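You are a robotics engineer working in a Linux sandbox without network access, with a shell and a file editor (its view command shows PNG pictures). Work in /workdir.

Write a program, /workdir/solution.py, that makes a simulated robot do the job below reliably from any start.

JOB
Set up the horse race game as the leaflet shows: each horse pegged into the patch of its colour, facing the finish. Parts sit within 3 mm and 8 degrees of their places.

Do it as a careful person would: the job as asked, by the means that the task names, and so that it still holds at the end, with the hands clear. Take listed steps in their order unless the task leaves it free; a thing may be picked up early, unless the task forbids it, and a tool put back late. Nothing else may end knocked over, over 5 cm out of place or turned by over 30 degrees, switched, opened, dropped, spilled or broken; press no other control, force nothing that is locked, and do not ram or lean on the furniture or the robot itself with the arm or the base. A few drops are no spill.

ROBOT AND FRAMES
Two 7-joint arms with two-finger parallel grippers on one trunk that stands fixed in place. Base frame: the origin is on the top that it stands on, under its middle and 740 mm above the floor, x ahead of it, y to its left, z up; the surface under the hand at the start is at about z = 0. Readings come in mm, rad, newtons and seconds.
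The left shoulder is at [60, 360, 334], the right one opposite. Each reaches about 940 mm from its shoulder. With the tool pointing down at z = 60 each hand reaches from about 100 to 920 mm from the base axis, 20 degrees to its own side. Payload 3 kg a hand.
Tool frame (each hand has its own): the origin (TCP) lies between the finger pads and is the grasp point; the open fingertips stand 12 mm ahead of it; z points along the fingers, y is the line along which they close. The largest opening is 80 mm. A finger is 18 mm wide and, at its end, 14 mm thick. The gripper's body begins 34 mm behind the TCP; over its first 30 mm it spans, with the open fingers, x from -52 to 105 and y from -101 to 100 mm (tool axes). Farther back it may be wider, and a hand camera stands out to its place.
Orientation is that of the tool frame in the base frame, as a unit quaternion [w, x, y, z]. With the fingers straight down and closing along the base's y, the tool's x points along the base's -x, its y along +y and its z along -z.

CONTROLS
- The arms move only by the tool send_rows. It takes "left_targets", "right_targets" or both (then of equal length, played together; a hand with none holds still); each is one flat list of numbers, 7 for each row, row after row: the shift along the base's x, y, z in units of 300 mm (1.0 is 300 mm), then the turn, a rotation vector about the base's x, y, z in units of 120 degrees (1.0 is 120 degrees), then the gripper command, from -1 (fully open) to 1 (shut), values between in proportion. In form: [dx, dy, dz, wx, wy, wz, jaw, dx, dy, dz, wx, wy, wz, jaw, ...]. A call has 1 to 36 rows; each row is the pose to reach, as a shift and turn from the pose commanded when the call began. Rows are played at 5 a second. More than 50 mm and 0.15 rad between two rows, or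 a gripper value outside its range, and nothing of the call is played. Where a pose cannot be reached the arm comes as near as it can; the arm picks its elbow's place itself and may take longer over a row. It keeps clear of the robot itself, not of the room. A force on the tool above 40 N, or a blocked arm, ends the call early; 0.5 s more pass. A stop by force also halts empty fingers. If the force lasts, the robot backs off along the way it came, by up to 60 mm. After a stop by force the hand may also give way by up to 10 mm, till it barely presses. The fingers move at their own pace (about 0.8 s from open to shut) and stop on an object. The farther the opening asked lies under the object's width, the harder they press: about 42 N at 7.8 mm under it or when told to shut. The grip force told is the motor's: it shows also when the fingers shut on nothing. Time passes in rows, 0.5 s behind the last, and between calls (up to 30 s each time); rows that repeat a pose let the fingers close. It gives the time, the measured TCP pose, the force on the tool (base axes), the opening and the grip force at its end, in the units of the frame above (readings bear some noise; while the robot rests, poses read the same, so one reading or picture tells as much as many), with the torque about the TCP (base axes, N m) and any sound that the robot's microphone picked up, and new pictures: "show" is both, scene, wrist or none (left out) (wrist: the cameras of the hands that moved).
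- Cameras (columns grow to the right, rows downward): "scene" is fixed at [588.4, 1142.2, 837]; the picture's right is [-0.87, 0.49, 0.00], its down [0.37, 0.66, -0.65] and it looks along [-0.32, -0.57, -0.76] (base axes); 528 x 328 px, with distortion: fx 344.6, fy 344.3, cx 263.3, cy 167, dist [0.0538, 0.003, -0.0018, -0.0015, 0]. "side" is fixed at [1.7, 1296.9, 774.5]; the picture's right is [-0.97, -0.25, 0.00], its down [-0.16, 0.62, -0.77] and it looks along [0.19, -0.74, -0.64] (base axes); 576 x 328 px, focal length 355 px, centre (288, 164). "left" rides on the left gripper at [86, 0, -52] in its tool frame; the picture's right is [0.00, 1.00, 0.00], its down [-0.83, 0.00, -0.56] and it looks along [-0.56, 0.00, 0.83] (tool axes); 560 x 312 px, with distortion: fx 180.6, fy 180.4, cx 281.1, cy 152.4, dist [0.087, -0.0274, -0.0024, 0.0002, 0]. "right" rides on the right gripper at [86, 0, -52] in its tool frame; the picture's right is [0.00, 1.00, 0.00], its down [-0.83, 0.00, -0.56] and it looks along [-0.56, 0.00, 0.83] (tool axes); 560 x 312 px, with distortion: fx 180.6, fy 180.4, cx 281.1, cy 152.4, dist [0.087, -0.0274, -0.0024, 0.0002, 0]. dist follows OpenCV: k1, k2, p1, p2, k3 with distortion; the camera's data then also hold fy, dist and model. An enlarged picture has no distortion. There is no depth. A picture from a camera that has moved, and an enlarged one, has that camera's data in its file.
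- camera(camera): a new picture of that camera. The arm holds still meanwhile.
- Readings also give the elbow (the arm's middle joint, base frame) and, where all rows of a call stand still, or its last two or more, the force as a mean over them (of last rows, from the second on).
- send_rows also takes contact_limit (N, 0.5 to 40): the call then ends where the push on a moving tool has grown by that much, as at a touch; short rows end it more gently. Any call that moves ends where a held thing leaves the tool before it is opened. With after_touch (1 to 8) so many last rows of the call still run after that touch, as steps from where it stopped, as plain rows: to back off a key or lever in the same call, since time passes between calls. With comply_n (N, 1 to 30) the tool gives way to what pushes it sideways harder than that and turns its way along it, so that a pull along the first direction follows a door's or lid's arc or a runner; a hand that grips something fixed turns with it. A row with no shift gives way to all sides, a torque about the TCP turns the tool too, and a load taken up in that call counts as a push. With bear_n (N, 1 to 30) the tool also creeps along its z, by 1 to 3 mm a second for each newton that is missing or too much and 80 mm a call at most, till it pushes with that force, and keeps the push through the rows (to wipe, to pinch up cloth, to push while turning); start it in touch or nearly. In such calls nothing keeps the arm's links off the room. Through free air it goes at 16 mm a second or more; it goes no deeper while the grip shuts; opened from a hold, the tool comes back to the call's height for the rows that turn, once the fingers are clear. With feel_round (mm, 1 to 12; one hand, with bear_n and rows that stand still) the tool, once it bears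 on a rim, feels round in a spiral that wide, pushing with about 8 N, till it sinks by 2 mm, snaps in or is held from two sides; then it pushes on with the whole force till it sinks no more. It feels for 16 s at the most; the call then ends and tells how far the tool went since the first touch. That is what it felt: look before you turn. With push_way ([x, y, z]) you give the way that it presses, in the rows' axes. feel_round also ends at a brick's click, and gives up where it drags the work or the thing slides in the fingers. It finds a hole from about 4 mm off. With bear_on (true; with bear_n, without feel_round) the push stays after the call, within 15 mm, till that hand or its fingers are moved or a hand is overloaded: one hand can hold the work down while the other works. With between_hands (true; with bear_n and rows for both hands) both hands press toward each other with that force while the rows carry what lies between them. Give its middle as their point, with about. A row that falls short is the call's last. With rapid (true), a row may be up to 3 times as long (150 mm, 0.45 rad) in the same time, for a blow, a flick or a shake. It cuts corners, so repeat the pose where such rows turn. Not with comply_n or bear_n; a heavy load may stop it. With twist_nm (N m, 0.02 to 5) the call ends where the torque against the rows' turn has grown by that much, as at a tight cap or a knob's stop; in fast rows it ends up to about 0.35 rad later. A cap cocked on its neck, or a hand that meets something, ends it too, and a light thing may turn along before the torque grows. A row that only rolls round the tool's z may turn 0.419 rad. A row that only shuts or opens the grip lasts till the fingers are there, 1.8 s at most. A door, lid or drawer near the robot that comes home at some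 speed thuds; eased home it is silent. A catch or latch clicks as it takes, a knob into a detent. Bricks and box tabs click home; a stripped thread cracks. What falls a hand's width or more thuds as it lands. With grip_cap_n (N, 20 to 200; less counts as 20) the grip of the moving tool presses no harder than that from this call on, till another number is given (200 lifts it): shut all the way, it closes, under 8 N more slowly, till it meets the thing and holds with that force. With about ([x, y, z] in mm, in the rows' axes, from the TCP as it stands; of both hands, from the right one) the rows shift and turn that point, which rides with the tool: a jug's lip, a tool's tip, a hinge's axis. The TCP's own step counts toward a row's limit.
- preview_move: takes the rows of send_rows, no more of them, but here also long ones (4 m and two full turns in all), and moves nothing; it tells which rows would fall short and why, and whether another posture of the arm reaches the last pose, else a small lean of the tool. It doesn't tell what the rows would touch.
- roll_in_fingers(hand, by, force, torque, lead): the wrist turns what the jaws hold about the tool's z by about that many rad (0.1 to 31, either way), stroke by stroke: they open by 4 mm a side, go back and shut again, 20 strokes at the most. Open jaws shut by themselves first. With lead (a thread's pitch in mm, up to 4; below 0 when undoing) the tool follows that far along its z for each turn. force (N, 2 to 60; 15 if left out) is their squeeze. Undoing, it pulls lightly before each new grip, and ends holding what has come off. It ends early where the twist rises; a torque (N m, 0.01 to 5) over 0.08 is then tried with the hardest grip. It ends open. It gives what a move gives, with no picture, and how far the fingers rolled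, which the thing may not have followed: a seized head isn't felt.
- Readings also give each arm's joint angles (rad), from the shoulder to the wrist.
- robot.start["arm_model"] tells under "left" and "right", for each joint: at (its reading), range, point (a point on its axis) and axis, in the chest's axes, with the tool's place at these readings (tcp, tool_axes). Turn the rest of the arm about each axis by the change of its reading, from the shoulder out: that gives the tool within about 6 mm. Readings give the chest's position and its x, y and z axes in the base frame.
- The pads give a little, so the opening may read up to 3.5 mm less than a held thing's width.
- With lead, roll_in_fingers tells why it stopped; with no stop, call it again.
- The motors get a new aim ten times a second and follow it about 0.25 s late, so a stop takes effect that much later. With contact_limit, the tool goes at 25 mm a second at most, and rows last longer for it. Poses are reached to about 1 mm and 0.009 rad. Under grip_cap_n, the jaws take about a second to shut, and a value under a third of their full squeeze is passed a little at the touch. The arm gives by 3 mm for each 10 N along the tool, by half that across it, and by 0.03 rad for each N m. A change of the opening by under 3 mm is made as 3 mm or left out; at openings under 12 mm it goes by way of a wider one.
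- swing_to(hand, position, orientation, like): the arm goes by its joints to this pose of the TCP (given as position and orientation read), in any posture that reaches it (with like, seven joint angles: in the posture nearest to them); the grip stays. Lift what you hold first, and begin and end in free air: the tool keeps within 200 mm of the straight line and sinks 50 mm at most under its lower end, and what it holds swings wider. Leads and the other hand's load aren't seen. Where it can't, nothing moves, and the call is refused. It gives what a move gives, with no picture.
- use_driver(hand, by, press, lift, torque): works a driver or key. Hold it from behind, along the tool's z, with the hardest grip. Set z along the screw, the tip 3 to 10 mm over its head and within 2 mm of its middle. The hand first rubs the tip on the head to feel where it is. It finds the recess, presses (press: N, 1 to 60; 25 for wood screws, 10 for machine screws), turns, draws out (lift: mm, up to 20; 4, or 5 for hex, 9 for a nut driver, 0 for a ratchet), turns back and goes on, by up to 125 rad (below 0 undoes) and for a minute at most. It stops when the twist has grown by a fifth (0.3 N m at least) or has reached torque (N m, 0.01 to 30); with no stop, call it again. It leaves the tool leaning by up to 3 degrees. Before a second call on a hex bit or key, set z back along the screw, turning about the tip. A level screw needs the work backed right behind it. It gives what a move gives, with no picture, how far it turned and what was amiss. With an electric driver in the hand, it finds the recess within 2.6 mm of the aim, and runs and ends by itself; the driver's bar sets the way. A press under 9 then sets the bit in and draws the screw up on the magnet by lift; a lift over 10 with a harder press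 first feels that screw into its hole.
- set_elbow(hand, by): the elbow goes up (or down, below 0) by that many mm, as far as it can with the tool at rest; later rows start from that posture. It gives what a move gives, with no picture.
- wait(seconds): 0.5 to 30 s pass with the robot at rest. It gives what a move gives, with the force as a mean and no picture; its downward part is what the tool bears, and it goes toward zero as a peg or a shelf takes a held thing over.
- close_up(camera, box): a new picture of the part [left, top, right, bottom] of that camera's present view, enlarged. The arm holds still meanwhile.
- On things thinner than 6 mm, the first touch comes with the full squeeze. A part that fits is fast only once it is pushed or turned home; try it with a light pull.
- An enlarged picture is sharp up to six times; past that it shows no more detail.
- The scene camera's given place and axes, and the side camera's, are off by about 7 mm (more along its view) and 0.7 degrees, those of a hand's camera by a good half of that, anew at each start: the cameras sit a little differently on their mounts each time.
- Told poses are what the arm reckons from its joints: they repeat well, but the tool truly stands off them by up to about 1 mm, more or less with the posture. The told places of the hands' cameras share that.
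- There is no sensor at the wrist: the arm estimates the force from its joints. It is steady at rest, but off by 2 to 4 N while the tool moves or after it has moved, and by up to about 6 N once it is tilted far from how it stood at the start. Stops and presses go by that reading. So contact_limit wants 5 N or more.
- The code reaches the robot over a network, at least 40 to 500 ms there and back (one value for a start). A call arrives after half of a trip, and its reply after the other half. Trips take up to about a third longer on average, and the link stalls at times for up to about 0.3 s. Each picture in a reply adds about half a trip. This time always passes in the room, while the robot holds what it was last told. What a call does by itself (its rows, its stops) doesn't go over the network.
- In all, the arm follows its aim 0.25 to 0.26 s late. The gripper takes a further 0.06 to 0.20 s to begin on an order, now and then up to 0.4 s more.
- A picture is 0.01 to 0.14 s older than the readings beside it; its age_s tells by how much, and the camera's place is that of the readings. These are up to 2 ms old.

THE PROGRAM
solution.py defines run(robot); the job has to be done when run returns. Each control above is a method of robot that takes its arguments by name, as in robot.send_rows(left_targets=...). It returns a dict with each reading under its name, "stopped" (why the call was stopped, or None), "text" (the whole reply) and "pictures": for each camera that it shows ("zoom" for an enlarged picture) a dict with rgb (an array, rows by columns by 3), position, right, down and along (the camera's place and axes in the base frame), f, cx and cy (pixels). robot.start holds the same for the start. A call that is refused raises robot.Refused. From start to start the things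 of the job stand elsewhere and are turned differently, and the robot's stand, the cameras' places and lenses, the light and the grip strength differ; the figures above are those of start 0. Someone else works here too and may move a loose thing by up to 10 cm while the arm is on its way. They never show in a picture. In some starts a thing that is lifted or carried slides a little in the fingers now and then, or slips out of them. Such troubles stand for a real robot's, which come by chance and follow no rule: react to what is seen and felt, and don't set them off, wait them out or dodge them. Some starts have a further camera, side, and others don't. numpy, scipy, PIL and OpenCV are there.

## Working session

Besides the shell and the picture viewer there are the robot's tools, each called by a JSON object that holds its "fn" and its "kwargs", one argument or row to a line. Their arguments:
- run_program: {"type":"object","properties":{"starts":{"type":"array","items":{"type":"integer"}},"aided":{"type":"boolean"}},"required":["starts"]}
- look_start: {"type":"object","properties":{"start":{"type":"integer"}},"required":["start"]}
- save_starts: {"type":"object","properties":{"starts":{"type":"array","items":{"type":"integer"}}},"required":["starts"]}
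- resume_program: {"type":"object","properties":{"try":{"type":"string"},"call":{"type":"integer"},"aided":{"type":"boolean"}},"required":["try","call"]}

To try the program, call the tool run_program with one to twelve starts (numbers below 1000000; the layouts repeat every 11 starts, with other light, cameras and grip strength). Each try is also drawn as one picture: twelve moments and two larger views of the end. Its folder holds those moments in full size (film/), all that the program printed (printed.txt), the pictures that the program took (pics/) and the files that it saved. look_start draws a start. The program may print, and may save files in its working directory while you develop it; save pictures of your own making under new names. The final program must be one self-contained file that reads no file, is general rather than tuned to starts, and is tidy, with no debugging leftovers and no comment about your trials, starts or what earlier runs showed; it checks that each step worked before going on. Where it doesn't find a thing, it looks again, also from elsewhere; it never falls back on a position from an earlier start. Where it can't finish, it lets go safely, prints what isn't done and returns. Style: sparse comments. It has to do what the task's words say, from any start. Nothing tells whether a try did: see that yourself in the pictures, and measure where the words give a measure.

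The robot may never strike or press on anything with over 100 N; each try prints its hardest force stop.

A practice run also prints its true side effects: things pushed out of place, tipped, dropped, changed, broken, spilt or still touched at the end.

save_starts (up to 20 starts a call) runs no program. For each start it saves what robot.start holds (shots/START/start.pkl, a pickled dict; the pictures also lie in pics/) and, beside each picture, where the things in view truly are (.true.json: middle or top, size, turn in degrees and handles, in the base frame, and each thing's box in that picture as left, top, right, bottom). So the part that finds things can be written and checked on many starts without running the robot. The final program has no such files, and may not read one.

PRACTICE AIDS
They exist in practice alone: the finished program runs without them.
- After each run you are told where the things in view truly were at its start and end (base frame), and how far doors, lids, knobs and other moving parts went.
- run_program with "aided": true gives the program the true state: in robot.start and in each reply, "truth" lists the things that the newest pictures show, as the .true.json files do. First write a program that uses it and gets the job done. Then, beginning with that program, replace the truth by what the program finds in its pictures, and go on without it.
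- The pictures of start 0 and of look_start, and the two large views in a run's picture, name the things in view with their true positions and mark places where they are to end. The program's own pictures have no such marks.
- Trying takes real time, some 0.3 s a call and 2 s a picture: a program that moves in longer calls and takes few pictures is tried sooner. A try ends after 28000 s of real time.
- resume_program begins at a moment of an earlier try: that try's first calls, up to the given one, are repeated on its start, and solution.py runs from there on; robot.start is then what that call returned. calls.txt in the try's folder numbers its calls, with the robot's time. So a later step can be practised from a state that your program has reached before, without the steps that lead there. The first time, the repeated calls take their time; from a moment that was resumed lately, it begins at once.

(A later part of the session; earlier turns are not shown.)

```bash
cd /workdir; wc -l src/*; cat dev/mk.sh; cat src/j_job.py
```

```text
   143 src/a_geometry.py
   119 src/b2_models.py
   157 src/b_shapes.py
   117 src/c_kinematics.py
   114 src/d2_matching.py
   139 src/d_vision.py
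   297 src/e_motion.py
   123 src/f_cell.py
   119 src/g_finding.py
   277 src/h_planning.py
   240 src/i_survey.py
   347 src/j_job.py
  2192 total
#!/bin/sh
cd /workdir; cat src/a_geometry.py src/b_shapes.py src/b2_models.py src/c_kinematics.py src/d_vision.py src/d2_matching.py src/g_finding.py src/e_motion.py src/f_cell.py src/h_planning.py src/i_survey.py src/j_job.py "$@" > solution.py


# ---------------------------------------------------------------- handling the parts

TOUCH, BOARD_DRIFT = 8, 8
HELD_FAST, HELD_LOOSELY = (1, .6, 1, .8, .5, .8), (5, .6, 5, .8, 8, .8)


def inspect(arm, part):
    """Fits a resting part to a new picture, in each pose that it was thought to have: the picture, and its pose or None."""
    shape, finds = part.shape, [Find(max(BORNE_OUT, .52 - .05 * part.doubts), None)]
    view = arm.look(shape.corners(part.T, 18))
    for guess in [part.T] + part.rivals:
        T, support = refine(shape, guess, [view], on_level(shape, guess, .6), blockers=arm.cell.obstructions(part))
        if shape.offset(T, guess) < 8:
            finds.append(Find(support - .03 * (guess is not part.T), T))
    part.rivals = []
    return view, ranked(finds)[0].T


def gauge(arm, view, pressed=False):
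    """Measures how the held part lies between the fingers, which counts as changed only where that fits clearly better.

    A part that was just pressed down may have turned about the pads, but hardly slid along them.
    """
    part, blockers = arm.load, arm.cell.obstructions(arm.load)

    def fit(slack, x=0, z=0, pitch=0):
        start = view.tool @ shift(x, 0, z) @ turn("y", pitch) @ arm.grasp
        T, support = refine(part.shape, start, [view], slack, view.tool, blockers=blockers)
        return support, inv(view.tool) @ T

    support, hold = fit(HELD_FAST)
    if pressed:
        fits = [fit(HELD_FAST, pitch=pitch) for pitch in (-9, -6, -3, 3, 6, 9)]
    else:
        fits = [fit(HELD_LOOSELY, *slip) for slip in [np.zeros(3), *np.diag([4, 4, 7]), *-np.diag([4, 4, 7])]]
    if support < BORNE_OUT + .1 * (not pressed):
        fits += [fit(HELD_LOOSELY, *slip) for slip in lattice((0, -9, 9), (0, -9, 9), (0, -14, 14, -28, 28))]
    better, slid = max(fits, key=lambda pair: pair[0])
    if better > max(support + .06, BORNE_OUT):
        arm.take(part, slid)
    elif support > BORNE_OUT:
        arm.hold = hold
    part.T, arm.is_gauged = arm.T @ arm.hold, max(support, better) > BORNE_OUT


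def close_on(arm, hold):
    """Shuts the fingers; True if what they have is as wide as meant."""
    opening = arm.opening
    arm.grip(0)
    if abs(arm.width - hold.width) < 4.5:
        return True
    arm.grip(opening)
    return False


def pick(cell, part, station):
    arm = station.arm
    arm.other.park()
    arm.grip(station.opening)
    arm.approach(station.q, up=RISE)
    view, seen = inspect(arm, part)
    if seen is None:
        part.doubts += 1
        return hunt(cell, part, [view])
    if part.shape.offset(seen, part.T) > 8:
        part.T = seen
        return
    target = seen @ inv(part.T) @ station.T @ inv(view.tool) @ arm.T
    across = (station.T if part.shape.is_round else part.T @ inv(station.hold.T))[:3, 1]
    way_in = shift(*22 * unit(Z_AXIS - across[2] * across))
    arm.slide(shift(z=RISE - 30) @ way_in @ target, way_in @ target, target, contact_limit=TOUCH)
    if arm.T[2, 3] - target[2, 3] > 3.5 or not close_on(arm, station.hold):
        arm.rise(RISE)
        arm.barred.append(station.q)
        part.known = False
        raise Halt(f"the {part.name} was missed")
    arm.take(part, station.hold.T)
    arm.rise(RISE)
    gauge(arm, arm.look(part.shape.corners(part.T, 12)))


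def hand_over(cell, part, meeting):
    giver, taker = meeting.giver, meeting.taker
    taker.park()
    taker.grip(meeting.hold.width + 14)
    giver.approach(meeting.giving)
    taker.approach(meeting.taking, back=BACK_OFF)
    planned = giver.hold
    gauge(giver, giver.look(part.shape.corners(part.T, 12)))
    if part.shape.offset(planned, giver.hold) > 5:
        return
    view = taker.look(part.shape.corners(part.T, 15))
    seen, support = refine(part.shape, part.T, [view], (2, 2, 2, .6, .6, .6), giver.T)
    target = (seen if support > BORNE_OUT else part.T) @ inv(planned) @ meeting.T @ inv(view.tool) @ taker.T
    taker.slide(target @ shift(z=8 - BACK_OFF), target, contact_limit=TOUCH)
    if np.linalg.norm((taker.T - target)[:3, 3]) > 3.5 or not close_on(taker, meeting.hold):
        taker.slide(taker.T @ shift(z=-BACK_OFF), contact_limit=2 * TOUCH)
        taker.barred.append(meeting.taking)
        raise Halt(f"the {part.name} was not handed over")
    giver.load = None
    taker.take(part, inv(meeting.T) @ planned)
    giver.grip(giver.width + 11)
    giver.slide(giver.T @ shift(z=-BACK_OFF), contact_limit=2 * TOUCH)
    giver.park()
    gauge(taker, taker.look(part.shape.corners(part.T, 12)))


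def aim(arm, seat):
    """The tool pose that brings the held part to a pose on the board, by one picture of both."""
    cell, part = arm.cell, arm.load
    view = arm.look(np.vstack([part.shape.corners(part.T, 6), part.shape.corners(cell.board.T @ seat, 30)]))
    gauge(arm, view)
    blockers = cell.part_solids()
    board, support = refine(BOARD, cell.board.T, [view], (5, 5, 1, .15, .15, 2), blockers=blockers, most=900)
    if support < BORNE_OUT or np.linalg.norm(((board - cell.board.T) @ seat)[:3, 3]) > BOARD_DRIFT:
        arm.rise(RISE)
        find_board(cell)
        raise Halt("the board was not where it had been")
    cell.move_floor(cell.board, shift(*board[:2, 3], cell.board.T[2, 3]) @ turn("z", heading(board[:3, 0])))
    return board @ seat @ inv(arm.hold) @ inv(view.tool) @ arm.T


def height_over(arm, target):
    """How far the higher end of the held part is from being down."""
    ends = apply(arm.hold, arm.load.shape.corners())
    return (apply(arm.T, ends) - apply(target, ends))[:, 2].max()


def insert(arm, target):
    """Lowers the held part onto its place, feeling for the holes if it stands on their rims; True once it is down."""
    part, hold = arm.load, arm.hold
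    arm.slide(shift(z=PEG + 3) @ target, shift(z=-4) @ target, step=4, contact_limit=6)
    landed = height_over(arm, target)
    if arm.is_gauged and 3 < landed < PEG + 8:
        arm.feel_down()
    if not -8 < height_over(arm, target) < max(4, landed - PEG + 2):
        return False
    gauge(arm, arm.look(part.shape.corners(part.T, 12)), pressed=True)
    return part.shape.offset(hold, arm.hold) < 5


def push_home(arm, closing):
    """Turns a fence that stands ajar about its one peg, between loosened fingers, till the other peg drops in."""
    arm.load = None
    arm.grip(19)
    home = closing @ arm.T
    arm.slide(shift(*6 * unit((home - arm.T)[:3, 3])) @ home, step=2, contact_limit=6)
    arm.slide(home, step=3)


def release(arm, opening):
    arm.load = None
    arm.grip(opening)
    arm.rise(RISE)


def place(cell, part, slot, station):
    arm = station.arm
    seat = inv(cell.board.T) @ station.T @ station.hold.T
    arm.other.park()
    arm.approach(station.q, up=RISE)
    target = aim(arm, seat)
    for _ in range(3):
        if part.shape.offset(station.hold.T, arm.hold) > 5:
            return arm.rise(max(0, target[2, 3] + RISE - arm.T[2, 3]))
        arm.slide(shift(z=max(0, PEG + 5 - height_over(arm, target))) @ arm.T, shift(z=PEG + 9) @ target, contact_limit=2 * TOUCH)
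        target = aim(arm, seat)
        if insert(arm, target):
            if station.closing is not EYE:
                push_home(arm, station.closing)
            release(arm, station.opening + 6 * (station.closing is not EYE))
            part.T = cell.board.T @ slot
            part.known = check_seat(cell, part, part.T, [arm.look(part.shape.corners(part.T, 18))])
            return
    arm.rise(RISE)
    arm.barred.append(station.q)
    raise Halt(f"the {part.name} did not go in")


def set_aside(cell, arm):
    """Lays the held part down on a free spot of the table, if it can in a way in which it rests."""
    part, things, opening = arm.load, cell.solids(arm.load), min(80, arm.width + 14)
    spots, rng = table_spots(cell), np.random.default_rng(len(arm.barred))
    spots = spots[clearance(cell.leaflet.solids() + KEEP_OFF, spots, 100) > 70]
    hanging = shift(z=2 + arm.outline()[:, 2].max()) @ DOWNWARD @ arm.hold
    for rests in (resting_poses(part.shape, [0]), [hanging]):
        poses = np.array([shift(x, y) @ turn("z", rng.uniform(0, 360)) @ rng.choice(rests) @ rng.choice(part.shape.symmetries)
                          for x, y, _ in rng.choice(spots, 3000)])
        tools = poses @ inv(arm.hold)
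        free = (tools[:, 2, 2] < -.4) & (clearance(things[1:], apply(poses, part.shape.hull)).min(1) > 20)
        tools = tools[free & (clearance(things, apply(tools, hand_points(opening, fine=False))).min(1) > 1)][:200]
        q, cost = arm.free_postures(tools, shift(z=RISE) @ tools, things, arm.other.berth(arm.other.rest))
        if np.isfinite(cost).any():
            arm.other.park()
            arm.approach(q[cost.argmin()], up=RISE)
            return put_down(arm)
    raise Halt(f"there is no room to lay down the {part.name}")


def put_down(arm):
    """Lowers the held part till it bears on something, and lets go."""
    part = arm.load
    arm.slide(shift(z=-apply(part.T, part.shape.hull)[:, 2].min() - 5) @ arm.T, contact_limit=6)
    part.known = False
    release(arm, min(80, arm.width + 14))


def shove(cell, part, station):
    """Pushes a part along with the shut fingers."""
    arm, way = station.arm, unit(station.closing[:3, 3])
    arm.other.park()
    arm.grip(0)
    arm.approach(station.q, up=RISE)
    view, seen = inspect(arm, part)
    if seen is not None and part.shape.offset(seen, part.T) > 8:
        part.T = seen
        return
    moved = np.zeros(3) if seen is None else apply(seen, part.shape.centre) - part.centre
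    start, part.known = shift(*(moved @ way) * way) @ station.T @ inv(view.tool) @ arm.T, False
    if not arm.slide(shift(z=30) @ start, start, contact_limit=TOUCH):
        arm.slide(station.closing @ start, contact_limit=TOUCH)
        part.T = shift(*(arm.T - start)[:2, 3]) @ part.T
        arm.slide(shift(*-4 * way) @ arm.T)
    arm.rise(RISE)


# ---------------------------------------------------------------- the job

def choose(cell, parts, goal):
    """That one of the parts that is easiest to bring to the goal, and the way; strays on the board come first."""
    best = np.inf, [], parts[0]
    for part in sorted(parts, key=lambda part: (not cell.stands_on(part, cell.board), np.linalg.norm(part.centre - goal[:3, 3]))):
        if best[0] > HANDOVER_COST + 2:
            cost, steps = plan(cell, part, goal)
            best = min(best, (cost - 30 * cell.stands_on(part, cell.board), steps, part), key=lambda way: way[0])
    return best[2], best[1]


def make_room(cell, part, goal):
    """Moves a part that has no way to its goal, or one that is in the way there, to where it is easier to handle."""
    blocked = not leavings(cell, part, goal, holds_of(part.shape), cell.arms, 2)
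    spot = goal[:3, 3] if blocked else part.centre
    near = [other for other in cell.loose() if clearance(other.solids(), spot, 200) < 110 and other.shoves < 6]
    for other in sorted(near, key=lambda other: clearance(other.solids(), spot, 200) + 30 * other.shoves):
        other.shoves += 1
        for station in takings(cell, other, holds_of(other.shape), 2)[:1]:
            pick(cell, other, station)
            return set_aside(cell, station.arm) if station.arm.load else None
        station = shoving(cell, other)
        if station:
            return shove(cell, other, station)
    part.known = False
    raise Stuck(f"there is no way to bring the {part.name} to its place")


def advance(cell, name, slot):
    """Takes the next step towards having a part in this slot."""
    for part in cell.parts:
        if part.T is not None and not part.known:
            attempt(hunt, cell, part)
            return
    parts, goal = [part for part in cell.parts if part.name == name and not cell.is_seated(part)], cell.board.T @ slot
    if any(arm.load not in parts + [None] for arm in cell.arms):
        return empty_hands(cell)
    if not any(part.known for part in parts):
        return hunt(cell, parts[0])
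    part, steps = choose(cell, [part for part in parts if cell.holder(part)] or [part for part in parts if part.known], goal)
    if not steps and cell.holder(part):
        set_aside(cell, cell.holder(part))
    elif not steps:
        make_room(cell, part, goal)
    elif not cell.holder(part):
        pick(cell, part, steps[0])
    elif len(steps) > 2:
        hand_over(cell, part, steps[1])
    else:
        place(cell, part, slot, steps[1])


def attempt(step, *arguments):
    """Takes a step, and gives the trouble that ended it, if any."""
    try:
        step(*arguments)
    except Halt as trouble:
        print("Setback:", trouble)
        return trouble
    return None


def empty_hands(cell):
    for arm in cell.arms:
        for _ in range(3):
            if arm.load:
                attempt(set_aside, cell, arm)
        if arm.load:
            attempt(put_down, arm)


def fill(cell, name, slot):
    """Works at a slot till it is filled or too much has gone wrong, starting afresh with empty hands now and then."""
    for _ in range(3):
        for arm in cell.arms:
            arm.barred.clear()
        setbacks = []
        for _ in range(24):
            if not cell.is_filled(name, slot) and len(setbacks) < 4 and not any(isinstance(trouble, Stuck) for trouble in setbacks):
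                setbacks += filter(None, [attempt(advance, cell, name, slot)])
        empty_hands(cell)
        if Lost in map(type, setbacks):
            return


def review(cell):
    """Checks the board and each part on it from above, and from other sides what is left in doubt."""
    slots, views = {part: inv(cell.board.T) @ part.T for part in cell.parts if cell.is_seated(part)}, []
    for _ in range(3):
        for view in tour(cell, np.array([part.centre for part in slots]), views) if slots else ():
            board, support = refine(BOARD, cell.board.T, [view], on_level(BOARD, cell.board.T), most=900, blockers=cell.part_solids())
            if support > BORNE_OUT and BOARD.offset(board, cell.board.T) < BOARD_DRIFT:
                view.remount(inv(view.told) @ cell.board.T @ inv(board) @ view.T)
            else:
                find_board(cell)
            views.append(view)
        for part, slot in slots.items():
            part.known = check_seat(cell, part, cell.board.T @ slot, views)
        slots = {part: slot for part, slot in slots.items() if not cell.is_seated(part)}


def run(robot):
    cell = Cell(robot)
    try:
        get_ready(cell)
        for _ in range(3):
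            for name, slot in cell.unfilled():
                if name != "beam" or all(step[0] != "post" for step in cell.unfilled()):
                    fill(cell, name, slot)
            attempt(review, cell)
            if not cell.unfilled():
                break
    except (Halt, robot.Refused) as trouble:
        print("Stopped:", trouble)
    for arm in cell.arms:
        attempt(arm.park)
    undone = ", ".join(name for name, _ in cell.unfilled())
    print(f"Not set up: {undone}" if undone else "The game is set up.")
```

```bash
cd /workdir; cat src/i_survey.py src/e_motion.py
```

```text
# ---------------------------------------------------------------- looking round

Outlook = namedtuple("Outlook", "arm q cost shown")
SURE, BORNE_OUT, OUTLOOK_HEIGHT = .6, .42, 325


def outlooks(cell, spots, earlier):
    """Postures high over the table, each with the spots that it shows well and from a side not yet taken."""
    lo, hi = spots.min(0), spots.max(0)
    more = max(0, 200 - (hi[1] - lo[1]) / 2)
    poses = np.array([shift(x, y, OUTLOOK_HEIGHT) @ turn("z", bearing) @ DOWNWARD @ turn("y", tilt) for x, y, bearing, tilt in
                      lattice((200, 330, 460), span(lo[1] - more, hi[1] + more, 130), np.arange(0, 360, 45), (0, -14))])
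    taken, found = [unit(view.eye - spots) * view.shows(spots)[:, None] for view in earlier], []
    for arm in cell.arms:
        q, cost = arm.best_postures(poses)
        easy = np.flatnonzero(cost < 4)
        for i in easy[arm.is_free(q[easy])] if len(easy) else ():
            camera = poses[i] @ CAMERA
            d, ray = apply(inv(camera), spots), camera[:3, 3] - spots
            shown = (np.abs(d[:, 0]) < .98 * d[:, 2]) & (d[:, 1] > -.66 * d[:, 2]) & (d[:, 1] < .12 * d[:, 2]) & (dot(ray, ray) < 580 ** 2)
            for side in taken:
                shown &= dot(side, unit(ray)) < .9
            shown[shown] = ~hidden(STAND + cell.leaflet.solids()[:1], spots[shown], camera[:3, 3])
            found.append(Outlook(arm, q[i], cost[i] + arm.reluctance, shown))
    return found


def tour(cell, spots, earlier=(), most=7):
    """Pictures from above that together show the spots."""
    options, wanted, views = outlooks(cell, spots, earlier), np.ones(len(spots), bool), []
    while options and len(views) < most:
        options.sort(key=lambda option: (option.shown & wanted).sum() / (8 + option.cost - option.arm.other.is_parked))
        arm, q, _, shown = options.pop()
        new = spots[shown & wanted]
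        if len(new) <= len(spots) / 150:
            break
        if arm.other.park() and arm.go(q):
            views.append(arm.look(np.vstack(new[:, None] + lattice((-45, 45), (-45, 45), (-15, 40))), 3))
            wanted &= ~(shown & views[-1].shows(spots))
    return views


def spots_round(cell, centre, reach):
    """Places on the table, within reach of a centre along x and y, where a part may be."""
    lo, hi = np.maximum(centre[:2] - reach, [20, -2000]), np.minimum(centre[:2] + reach, [630, 2000])
    spots = lattice(span(lo[0], hi[0], 25), span(lo[1], hi[1], 25), (15,))
    return spots[(clearance(STAND, spots) > 20) & (clearance(cell.leaflet.solids(), spots) > 13)]


def table_spots(cell):
    return spots_round(cell, cell.board.centre + [0, 20, 0], np.array([400, 490]))


def glimpse_board(cell):
    """The likeliest pose of the board by the fixed cameras."""
    best = Find(0, None)
    for camera in sorted({"scene", "side"} & set(cell.robot.start["pictures"])):
        if best.score < SURE + .15:
            picture = cell.photograph(camera, np.zeros(2), np.full(2, 1000.))
            view = View(picture, colour_cast(picture["rgb"]), blockers=STAND + [solid for arm in cell.arms for solid in arm.body()])
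            best = max([best] + search(cell.board, [Plan(view, (0, -900), (750, 900), 4)], spots=4), key=lambda find: find.score)
    return best


def find_board(cell):
    """Finds the board with a hand's camera, first near where it is thought to be."""
    views = []
    for reach, most in ((170, 1), (260, 3), (600, 5)):
        centre = cell.board.centre
        views += tour(cell, spots_round(cell, centre, reach), views, most)
        plans = [Plan(view, (0, centre[1] - reach - 200), (750, centre[1] + reach + 200), 4) for view in views]
        finds = search(cell.board, plans, blockers=cell.part_solids(), spots=4)
        if finds and finds[0].score > SURE:
            cell.move_floor(cell.board, finds[0].T)
            return views
    raise Halt("the board was not found")


def tool_pose_to_see(target, distance, elevation, bearing):
    """The tool pose that has the target a little above the middle of the picture."""
    return (shift(*target) @ turn("z", bearing) @ turn("y", elevation) @ shift(-distance)
            @ turn("y", -52) @ DOWNWARD @ shift(*-CAMERA[:3, 3]))


def align_camera(arm, count, give):
    """Learns how the hand's camera sits from pictures of the board, taken from several sides."""
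    cell, views, taken = arm.cell, [], []
    near = np.clip(apply(inv(cell.board.T), arm.chain.shoulder)[0], -70, 70)
    distances, elevations, bearings = lattice((230, 290, 380), (38, 50, 65, 80), np.arange(0, 360, 20)).T
    arm.other.park()
    for along, across in ((1, 0), (.2, 0), (1, 30), (.6, -30))[:count]:
        target = apply(cell.board.T, np.array([near * along, across, 0]))
        q, cost = arm.best_postures(np.array([tool_pose_to_see(target, *way) for way in zip(distances, elevations, bearings)]))
        cost += 2 * (distances > 300) + 1.5 * (elevations < 45) + sum(3 * np.cos(np.radians(bearings - old)).clip(0) ** 2 for old in taken)
        for i in np.argsort(cost)[:25]:
            if cost[i] < 10 and arm.is_free(q[i])[0] and arm.go(q[i]):
                taken.append(bearings[i])
                views.append(arm.look(target + lattice((-1, 1), (-1, 1), (0,)) * distances[i] / 4))
                break
    result = calibrate(views, cell.board.T, give)
    if result:
        arm.mount, cell.board.T = result
    return bool(result)


def is_doubtful(thing, plans, blockers):
    """Whether the pictures show the place of a thing well, but not the thing."""
    if max(plan.worth(thing.centre, thing.shape.size / 3) for plan in plans) < .6:
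        return False
    find = judge(thing, thing.T, plans, blockers)
    return find.score < SURE - .1 or thing.shape.offset(find.T, thing.T) > 6


def check_seat(cell, part, seat, views):
    """Whether the pictures show the part down in this seat or standing on its rims; if so, its pose is noted."""
    shape, reach, blockers = part.shape, PEG_REACH[part.shape], cell.obstructions(part)
    shares = [view.shows(apply(seat, shape.skin[::20]), blockers).mean() for view in views]
    views = [view for view, share in zip(views, shares) if share > max(.15, .7 * max(shares))]
    leans = [shift(z=PEG / 2) @ turn("y", np.degrees(np.arcsin(side * PEG / (2 * reach)))) for side in (1, -1) if reach]
    fits = [refine(shape, seat @ guess, views, (2, 2, 1, .5, .5, 1), seat, blockers=blockers) for guess in [EYE, shift(z=PEG)] + leans]
    T, support = max(fits, key=lambda fit: fit[1])
    if fits[0][1] > max(BORNE_OUT, support - .06) and shape.offset(fits[0][0], seat) < 4 + shape.size / 100:
        part.T = seat
    elif support > BORNE_OUT + .1:
        part.T = T
    else:
        return False
    part.rivals = []
    return True


def find_fixtures(cell, views):
    x, y = cell.board.centre[:2]
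    if cell.leaflet.T is None:
        finds = search(cell.leaflet, [Plan(view, (x + 140, y - 400), (720, y + 400), 4) for view in views], spots=3)
        cell.leaflet.T = finds[0].T if finds and finds[0].score > .45 else None
    sheet = cell.leaflet.solids()[:1]
    blockers = sheet + cell.part_solids()
    plans = [Plan(view, (-60, y - 520), (720, y + 600), 4, sheet, [cell.board]) for view in views]
    for block in cell.blocks:
        if not block.known or is_doubtful(block, plans, blockers):
            finds = search(block, plans, blockers=blockers, spots=3)
            if finds and finds[0].score > .45:
                cell.move_floor(block, finds[0].T)


def unclaimed(part, finds, known):
    """Those finds that are not some known part, with less credit for unlikely ones, the best first."""
    taken, kept = [solid for other in known for solid in other.solids()], []
    for score, T in finds:
        refuted = any(np.linalg.norm(apply(T, part.shape.centre) - spot) < 15 for spot in part.not_at)
        on_rims, at_wall = T[2, 2] > .99 and T[2, 3] > BLOCK_HEIGHT + PEG / 2, T[0, 3] > 675
        if (clearance(taken, apply(T, part.shape.skin[::7])) < .5).mean() < .15:
            kept.append(Find(score - .2 * refuted - .15 * at_wall - .04 * on_rims, T))
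    return ranked(kept)


def tumbled_finds(part, seeds, plans, floors, blockers):
    poses = [find.T for seed in distinct(part.shape, seeds, part.shape.size, 2)
             for find in tumble(part, apply(seed.T, part.shape.centre), plans, floors)]
    return [Find(score - .1, T) for score, T in (judge(part, T, plans, blockers, 12) for T in poses)]


def take_stock(cell, views, wanted=None):
    """Checks what is known against the pictures, and searches them for whatever is missing; less will do for a wanted part."""
    find_fixtures(cell, views)
    y, floors, sheet = cell.board.centre[1], cell.floors(), cell.leaflet.solids()[:1]
    known, searched = [cell.board], {}
    plans = [Plan(view, (-60, y - 560), (720, y + 620), 2, sheet, known) for view in views]
    for part in cell.parts:
        if part.known and not cell.holder(part) and not cell.is_seated(part):
            part.known = not is_doubtful(part, plans, floors + sheet)
    for name, slot in cell.unfilled() if cell.surveyed else ():
        lost = [part for part in cell.parts if part.name == name and not part.known]
        if lost and not any(part.known and part.shape.offset(part.T, cell.board.T @ slot) < 15 for part in cell.parts):
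            lost[0].known = check_seat(cell, lost[0], cell.board.T @ slot, views)
    known += [part for part in cell.parts if part.known]
    for part in [part for part in cell.parts[::-1] if not part.known]:
        if part.name not in searched:
            spots = {FENCE: 20, POST: 8}.get(part.shape, 10 if part.colour == "black" else 4)
            searched[part.name] = search(part, plans, floors, floors + sheet, spots)
        finds = unclaimed(part, searched[part.name], known[1:])
        if cell.surveyed and finds and finds[0].score < .9:
            finds = ranked(finds + unclaimed(part, tumbled_finds(part, finds, plans, floors, floors + sheet), known[1:]))
        if finds and finds[0].score > SURE - .13 * (part is wanted):
            near = [find for find in finds if find.score > finds[0].score - .15 and part.shape.offset(find.T, finds[0].T) < 70]
            part.T, *part.rivals = [find.T for find in distinct(part.shape, near, 6, 4)]
            part.known = True
            known.append(part)


def hunt(cell, part, views=()):
    """Looks for a part, first from two sides round its last place, then all over the table and from other sides."""
    last, rounds = part.T, [[table_spots(cell)]] * 2
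    if last is not None:
        rounds.insert(0, [spots_round(cell, part.centre, reach) for reach in (125, 90)])
    part.T, part.known = None, False
    for left, regions in zip(range(len(rounds))[::-1], rounds):
        for spots in regions:
            views = [*tour(cell, spots, views), *views]
        take_stock(cell, views, None if left else part)
        if part.known:
            return
        if last is not None:
            part.not_at.append(apply(last, part.shape.centre))
    raise Lost(f"the {part.name} was not found")


def get_ready(cell):
    """Finds the board, learns the hands' cameras and surveys the table."""
    glimpse = glimpse_board(cell)
    for arm in cell.arms:
        if arm.T[2, 3] < OUTLOOK_HEIGHT:
            arm.rise(OUTLOOK_HEIGHT + 10 - arm.T[2, 3])
    for arm in cell.arms:
        arm.choose_rest()
        arm.park()
    if glimpse.score < SURE:
        glimpse = max(glimpse, glimpse_board(cell), key=lambda find: find.score)
    if glimpse.T is None:
        raise Halt("the board was not found")
    cell.board.T = glimpse.T
    for _ in range(3):
        find_board(cell)
        for arm in cell.arms:
            arm.choose_rest()
        near, far = sorted(cell.arms, key=lambda arm: abs(arm.chain.shoulder[1] - cell.board.centre[1]))
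        if align_camera(near, 4, 30):
            break
    else:
        raise Halt("the board could not be measured")
    far.reluctance = 0 if align_camera(far, 3, .5) else 4
    views = []
    for _ in range(2):
        if cell.leaflet.T is None or not all(thing.known for thing in cell.blocks + cell.parts):
            views += tour(cell, table_spots(cell), views)
            take_stock(cell, views)
    cell.surveyed = True


# ---------------------------------------------------------------- moving an arm

JOINT_PACE = np.array([1, 1, 1, 1, .7, .7, .5])
TRANSIT_GAP = 14
CLUTTER = Box((-100, -2000, 0), (900, 2000, 40))


class Halt(Exception):
    """A step did not work out."""


class Stuck(Halt):
    """There is no step to take."""


class Lost(Stuck):
    """A part is nowhere to be seen."""


class Arm:
    def __init__(self, cell, side):
        self.cell, self.side = cell, side
        self.chain = Chain(cell.robot.start, side)
        self.lens = cell.robot.start["pictures"][side]
        self.cast, self.mount = colour_cast(self.lens["rgb"]), EYE
        self.load = self.hold = self.grasp = None
        self.opening, self.reluctance, self.barred, self.is_gauged = 80.0, 0, [], False
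        self.read(cell.robot.start)
        self.rest = self.q

    @property
    def other(self):
        return next(arm for arm in self.cell.arms if arm is not self)

    @property
    def is_parked(self):
        return self.travel(self.rest) < .2

    def read(self, reply):
        rotation = Rotation.from_quat(np.roll(reply[self.side + "_orientation"], -1))
        self.T = pose(rotation.as_matrix(), reply[self.side + "_position"])
        self.q = np.array(reply[self.side + "_joint angles"], float)
        self.width = reply[self.side + "_grip_width"]
        if self.load:
            self.load.T = self.T @ self.hold

    def take(self, part, hold):
        self.load, self.hold, self.grasp, part.rivals = part, hold, hold, []

    def held(self):
        return Hold(self.hold, self.width + 1, 0)

    def links(self, q=None):
        centres = self.chain.balls(self.chain.frames(self.q if q is None else q))[0]
        return [Ball(centre, radius) for centre, radius in zip(centres, BALLS[:, 4])]

    def hand(self, q=None):
        T = self.T if q is None else self.chain.frames(q)[0, 6]
        return [box.at(T) for box in PALM + fingers(self.width)]

    def body(self):
        return self.links() + self.hand()

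    def berth(self, q=None):
        """The arm and the stand as the other arm has to pass them."""
        return STAND + [ball.grown(10) for ball in self.links(q)] + self.hand(q)

    def outline(self):
        points = hand_points(self.width, fine=False)
        return np.vstack([points, apply(self.hold, self.load.shape.hull)]) if self.load else points

    def gaps(self, q, points, *groups):
        """For each posture its least gap to the arm itself, to what the robot keeps off, and to each group of solids."""
        frames = self.chain.frames(q)
        balls, X, radii = self.chain.balls(frames), apply(frames[:, 6], points), BALLS[:, 4]
        own = [np.linalg.norm(X - balls[:, i, None], axis=-1) - radii[i] for i in range(WRIST - 1)]
        own += [np.linalg.norm(balls[:, WRIST:] - balls[:, i, None], axis=-1) - radii[i] - radii[WRIST:] for i in range(ELBOW)]
        others = [[clearance(solids, X[:, :count]), clearance(solids, balls[:, UPPER_ARM:], 95) - radii[UPPER_ARM:]]
                  for solids, count in [(KEEP_OFF, HAND_COUNT)] + [(solids, None) for solids in groups]]
        return np.column_stack([np.hstack(gaps).min(1) for gaps in [own] + others])

    def room(self, q, points, solids):
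        return self.gaps(q, points, solids).min(1)

    def is_free(self, q):
        """Which postures are well up in free air while the other arm rests."""
        return self.room(q, self.outline(), self.cell.solids(self.load) + self.other.berth(self.other.rest) + [CLUTTER]) > TRANSIT_GAP + 6

    def travel(self, q, start=None):
        return np.abs((q - (self.q if start is None else start)) * JOINT_PACE).max(-1)

    def nearest_posture(self, T, like):
        options = self.chain.postures(T[None])[0]
        distance = np.nan_to_num(np.linalg.norm(options - like, axis=1), nan=np.inf)
        return options[distance.argmin()] if distance.min() < 2 else None

    def moved(self, q, up=0, back=0):
        """The posture near q with the tool raised or drawn back, or None."""
        return self.nearest_posture(shift(z=up) @ self.chain.frames(q)[0, 6] @ shift(z=-back), q)

    def folded(self, first, last):
        return np.array([first, -.45, 0, 2.35, 0, 1.24, last])

    def detours(self, goal):
        ends = [self.q, goal, (self.q + goal) / 2]
        raised = [self.moved(q, rise) for q in ends for rise in (45, 110, 200, 320)]
        facing = [heading(self.chain.frames(q)[0, 6, :3, 3] - self.chain.shoulder) for q in ends[:2]]
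        folded = [self.folded(np.radians(a) * self.chain.signs[0], q[6]) for a in facing + [0] for q in ends[:2]]
        eased = [(a + b) / 2 for a, b in zip(ends, (folded[0], folded[3]))]
        return [q for q in raised + folded + eased if q is not None]

    def byways(self, goal):
        """Free postures scattered round both ends of a way and between them."""
        centres = np.repeat([self.q, goal, self.q, goal, (self.q + goal) / 2], 60, 0)
        spread = np.repeat([.12, .12, .35, .35, .5], 60)[:, None] / JOINT_PACE
        q = centres + spread * np.random.default_rng(0).normal(size=centres.shape)
        free = (self.chain.strain(q) < 6) & (self.chain.slack(q).min(1) > .1) & self.is_free(q)
        return [posture for group, keep in zip(np.split(q, 5), np.split(free, 5)) for posture in group[keep][:6]]

    def route(self, goal, between, barred):
        """Those of the postures between through which the goal is reached in free air, or None."""
        groups, points = (self.cell.solids(self.load), self.other.berth(), [CLUTTER]), self.outline()
        nodes = [self.q, goal] + between
        tight = self.gaps(np.array(nodes[:2]), points, *groups) - 1.5
        if tight[1, :-1].min() < 0:
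            return None

        def passable(i, j):
            if any(self.travel(nodes[i], a) + self.travel(nodes[j], b) < .1 for a, b in barred):
                return False
            q = np.linspace(nodes[i], nodes[j], int(self.travel(nodes[j], nodes[i]) / .025) + 3)
            need = np.minimum(*(tight[k] + 40 * self.travel(q, nodes[k])[:, None] for k in (0, 1)))
            return (self.gaps(q, points, *groups) >= np.minimum(need, TRANSIT_GAP)).all()

        queue, reached = [(0, 0, (0,))], set()
        while queue:
            _, cost, path = heapq.heappop(queue)
            last = path[-1]
            if last in reached or (last and not passable(path[-2], last)):
                continue
            if last == 1:
                return [nodes[i] for i in path[1:]]
            reached.add(last)
            for i in set(range(len(nodes))) - reached:
                further = cost + .6 + self.travel(nodes[i], nodes[last])
                heapq.heappush(queue, (further + self.travel(nodes[i], goal), further, path + (i,)))
        return None

    def legs(self, start, end):
        """Splits a swing so that the tool keeps near the straight line in each leg."""
        track = self.chain.frames(np.linspace(start, end, 9))[:, 6, :3, 3]
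        bow = np.linalg.norm(track - np.linspace(track[0], track[-1], 9), axis=1).max()
        if bow < 130 and track[:, 2].min() > min(track[0, 2], track[-1, 2]) - 30:
            return [end]
        return self.legs(start, (start + end) / 2) + self.legs((start + end) / 2, end)

    def trace(self, q):
        """Rows along the track that the tool takes in a swing."""
        track = self.chain.frames(np.linspace(self.q, q, 200))[:, 6]
        steps = np.array([untwist(step) for step in inv(track[:-1]) @ track[1:]])
        length = np.cumsum(np.maximum(np.linalg.norm(steps[:, :3], axis=1) / 36, np.linalg.norm(steps[:, 3:], axis=1) / .11))
        marks = np.linspace(0, length[-1], int(length[-1]) + 2)[1:37]
        return self.rows(track[1:][np.searchsorted(length, marks - 1e-9)])

    def swing(self, q):
        """Goes to a posture by the joints, or by rows where the robot won't swing; False if it will do neither."""
        T = self.chain.frames(q)[0, 6]
        try:
            reply = self.cell.call("swing_to", hand=self.side, position=T[:3, 3].tolist(), like=q.tolist(),
                                   orientation=np.roll(Rotation.from_matrix(T[:3, :3]).as_quat(), 1).tolist())
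        except self.cell.robot.Refused:
            rows = self.trace(q)
            if not self.reaches(rows):
                return False
            reply = self.cell.call("send_rows", **rows)
        self.check(reply)
        return True

    def follow(self, path):
        """Swings through postures till the arm has strayed from them; gives a stretch that was refused, if any."""
        for goal in path:
            start = self.q
            for q in self.legs(start, goal):
                if not self.swing(q):
                    return [(start, goal), (self.q, goal)]
                if self.travel(q) > .2:
                    return []
        return []

    def go(self, goal):
        """Brings the arm to a posture, or one with the same tool pose, through free air; False if there is no way."""
        barred, T = [], self.chain.frames(goal)[0, 6]
        for _ in range(7):
            between = self.detours(goal)
            path = self.route(goal, between, barred) or self.route(goal, between + self.byways(goal), barred)
            if not path or len(barred) > 6:
                break
            barred += self.follow(path)
            if np.abs(apply(self.T, PALM_CORNERS) - apply(T, PALM_CORNERS)).max() < 8:
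                return True
        return False

    def rows(self, poses):
        moves = (poses[:, :3, 3] - self.T[:3, 3]) / 300
        spins = Rotation.from_matrix(poses[:, :3, :3] @ self.T[:3, :3].T).as_rotvec() / np.radians(120)
        return {self.side + "_targets": np.c_[moves, spins, np.full(len(poses), 1 - self.opening / 40)].ravel().tolist()}

    def line(self, goals, step):
        poses = [self.T]
        for goal in goals:
            start, change = poses[-1], untwist(inv(poses[-1]) @ goal)
            count = int(max(np.linalg.norm(change[:3]) / step, np.linalg.norm(change[3:]) / .1)) + 1
            poses += [start @ twist(change * k / count) for k in range(1, count + 1)]
        return self.rows(np.array(poses[1:37]))

    def reaches(self, rows):
        return "fall short" not in self.cell.robot.preview_move(**rows)["text"]

    def slide(self, *goals, step=25, **options):
        """Moves the tool in straight lines; True if it was stopped on the way."""
        reply = self.cell.call("send_rows", **self.line(goals, step), **options)
        self.check(reply, may_stop=True)
        return bool(reply["stopped"])

    def feel_down(self):
        """Bears down lightly and feels round for a hole."""
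        rows = self.rows(np.array([self.T] * 2))
        self.check(self.cell.call("send_rows", **rows, bear_n=10, feel_round=3, push_way=[0, 0, -1]), may_stop=True)

    def rise(self, height):
        self.slide(shift(z=min(height, 12)) @ self.T, shift(z=height) @ self.T)

    def grip(self, opening):
        self.opening = float(opening)
        self.cell.call("send_rows", **{self.side + "_targets": [0] * 6 + [1 - self.opening / 40]})

    def check(self, reply, may_stop=False):
        if self.load and self.width < 3:
            part, self.load = self.load, None
            part.known = False
            raise Halt(f"the {part.name} slipped out")
        if reply["stopped"] and not may_stop:
            raise Halt(f"the {self.side} arm was stopped")

    def choose_rest(self):
        """Folded, and turned as far outwards as the room allows."""
        outward = np.sign(self.chain.shoulder[1]) * self.chain.signs[0]
        options = np.array([self.folded(outward * a, -.8) for a in np.radians([-20, 0, 20, 45, 70, 90])])
        free = self.room(options, hand_points(80, fine=False), self.cell.bounds()) > 20
        self.rest = options[np.flatnonzero(free).max(initial=0)]

    def park(self):
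        return self.is_parked or self.go(self.rest)

    def approach(self, q, up=0, back=0):
        """Goes to above or behind a posture, which is barred from then on if there is no way right up to it."""
        goal = self.moved(q, up, back)
        if goal is None or not self.go(goal) or not self.reaches(self.line(self.chain.frames(q)[:, 6], 25)):
            self.barred.append(q)
            raise Halt(f"the {self.side} arm has no way there")

    def free_postures(self, poses, before, things, robot):
        """For each tool pose the easiest posture that is clear there and at the pose before it, and its cost."""
        options, earlier = self.chain.postures(poses), self.chain.postures(before)
        strain, hand = np.maximum(self.chain.strain(options), self.chain.strain(earlier)), hand_points(20, fine=False)
        strain[self.travel(options, earlier) > .7] = np.inf
        for barred in self.barred:
            strain[self.travel(options, barred) < .2] = np.inf
            strain[np.linalg.norm((poses - self.chain.frames(barred)[0, 6])[:, :3, 3], axis=1) < 80] += 2.5
        q, cost = options[:, 0].copy(), np.full(len(poses), np.inf)
        for choice in strain.argsort(1).T[[0, 3, 7, 12]]:
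            rows = np.flatnonzero(strain[np.arange(len(poses)), choice] < np.minimum(cost, 14))
            if len(rows):
                there, above = options[rows, choice[rows]], earlier[rows, choice[rows]]
                gap = np.min([self.room(there, hand[:0], things), self.room(there, hand, robot), self.room(above, hand, things + robot)], 0)
                trial = strain[rows, choice[rows]] + 2 * crowding(gap * .4, 1.6)
                better = rows[trial < cost[rows]]
                q[better], cost[better] = options[better, choice[better]], trial[trial < cost[rows]]
        return q, cost

    def best_postures(self, poses):
        """For each tool pose the easiest posture and its cost."""
        q = self.chain.postures(poses)
        cost = self.chain.strain(q) + .35 * np.nan_to_num(self.travel(q))
        return q[np.arange(len(q)), cost.argmin(1)], cost.min(1)

    def look(self, points, zoom=None):
        """A picture of the hand's camera that takes in these points."""
        d = apply(inv(self.T @ CAMERA @ self.mount), points)
        ray = d[:, :2] / np.maximum(d[:, 2:], 1)
        ray *= 1 + .06 * dot(ray, ray).clip(0, 1.5)[:, None]
        uv = ray * self.lens["f"] + [self.lens["cx"], self.lens["cy"]]
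        view = View(self.cell.photograph(self.side, uv.min(0) - 4, uv.max(0) + 4, zoom), self.cast, self.mount)
        view.blockers = [box.at(view.tool) for box in PALM[:3] + fingers(self.width)] + self.links()[:WRIST] + self.other.body() + STAND
        return view
```

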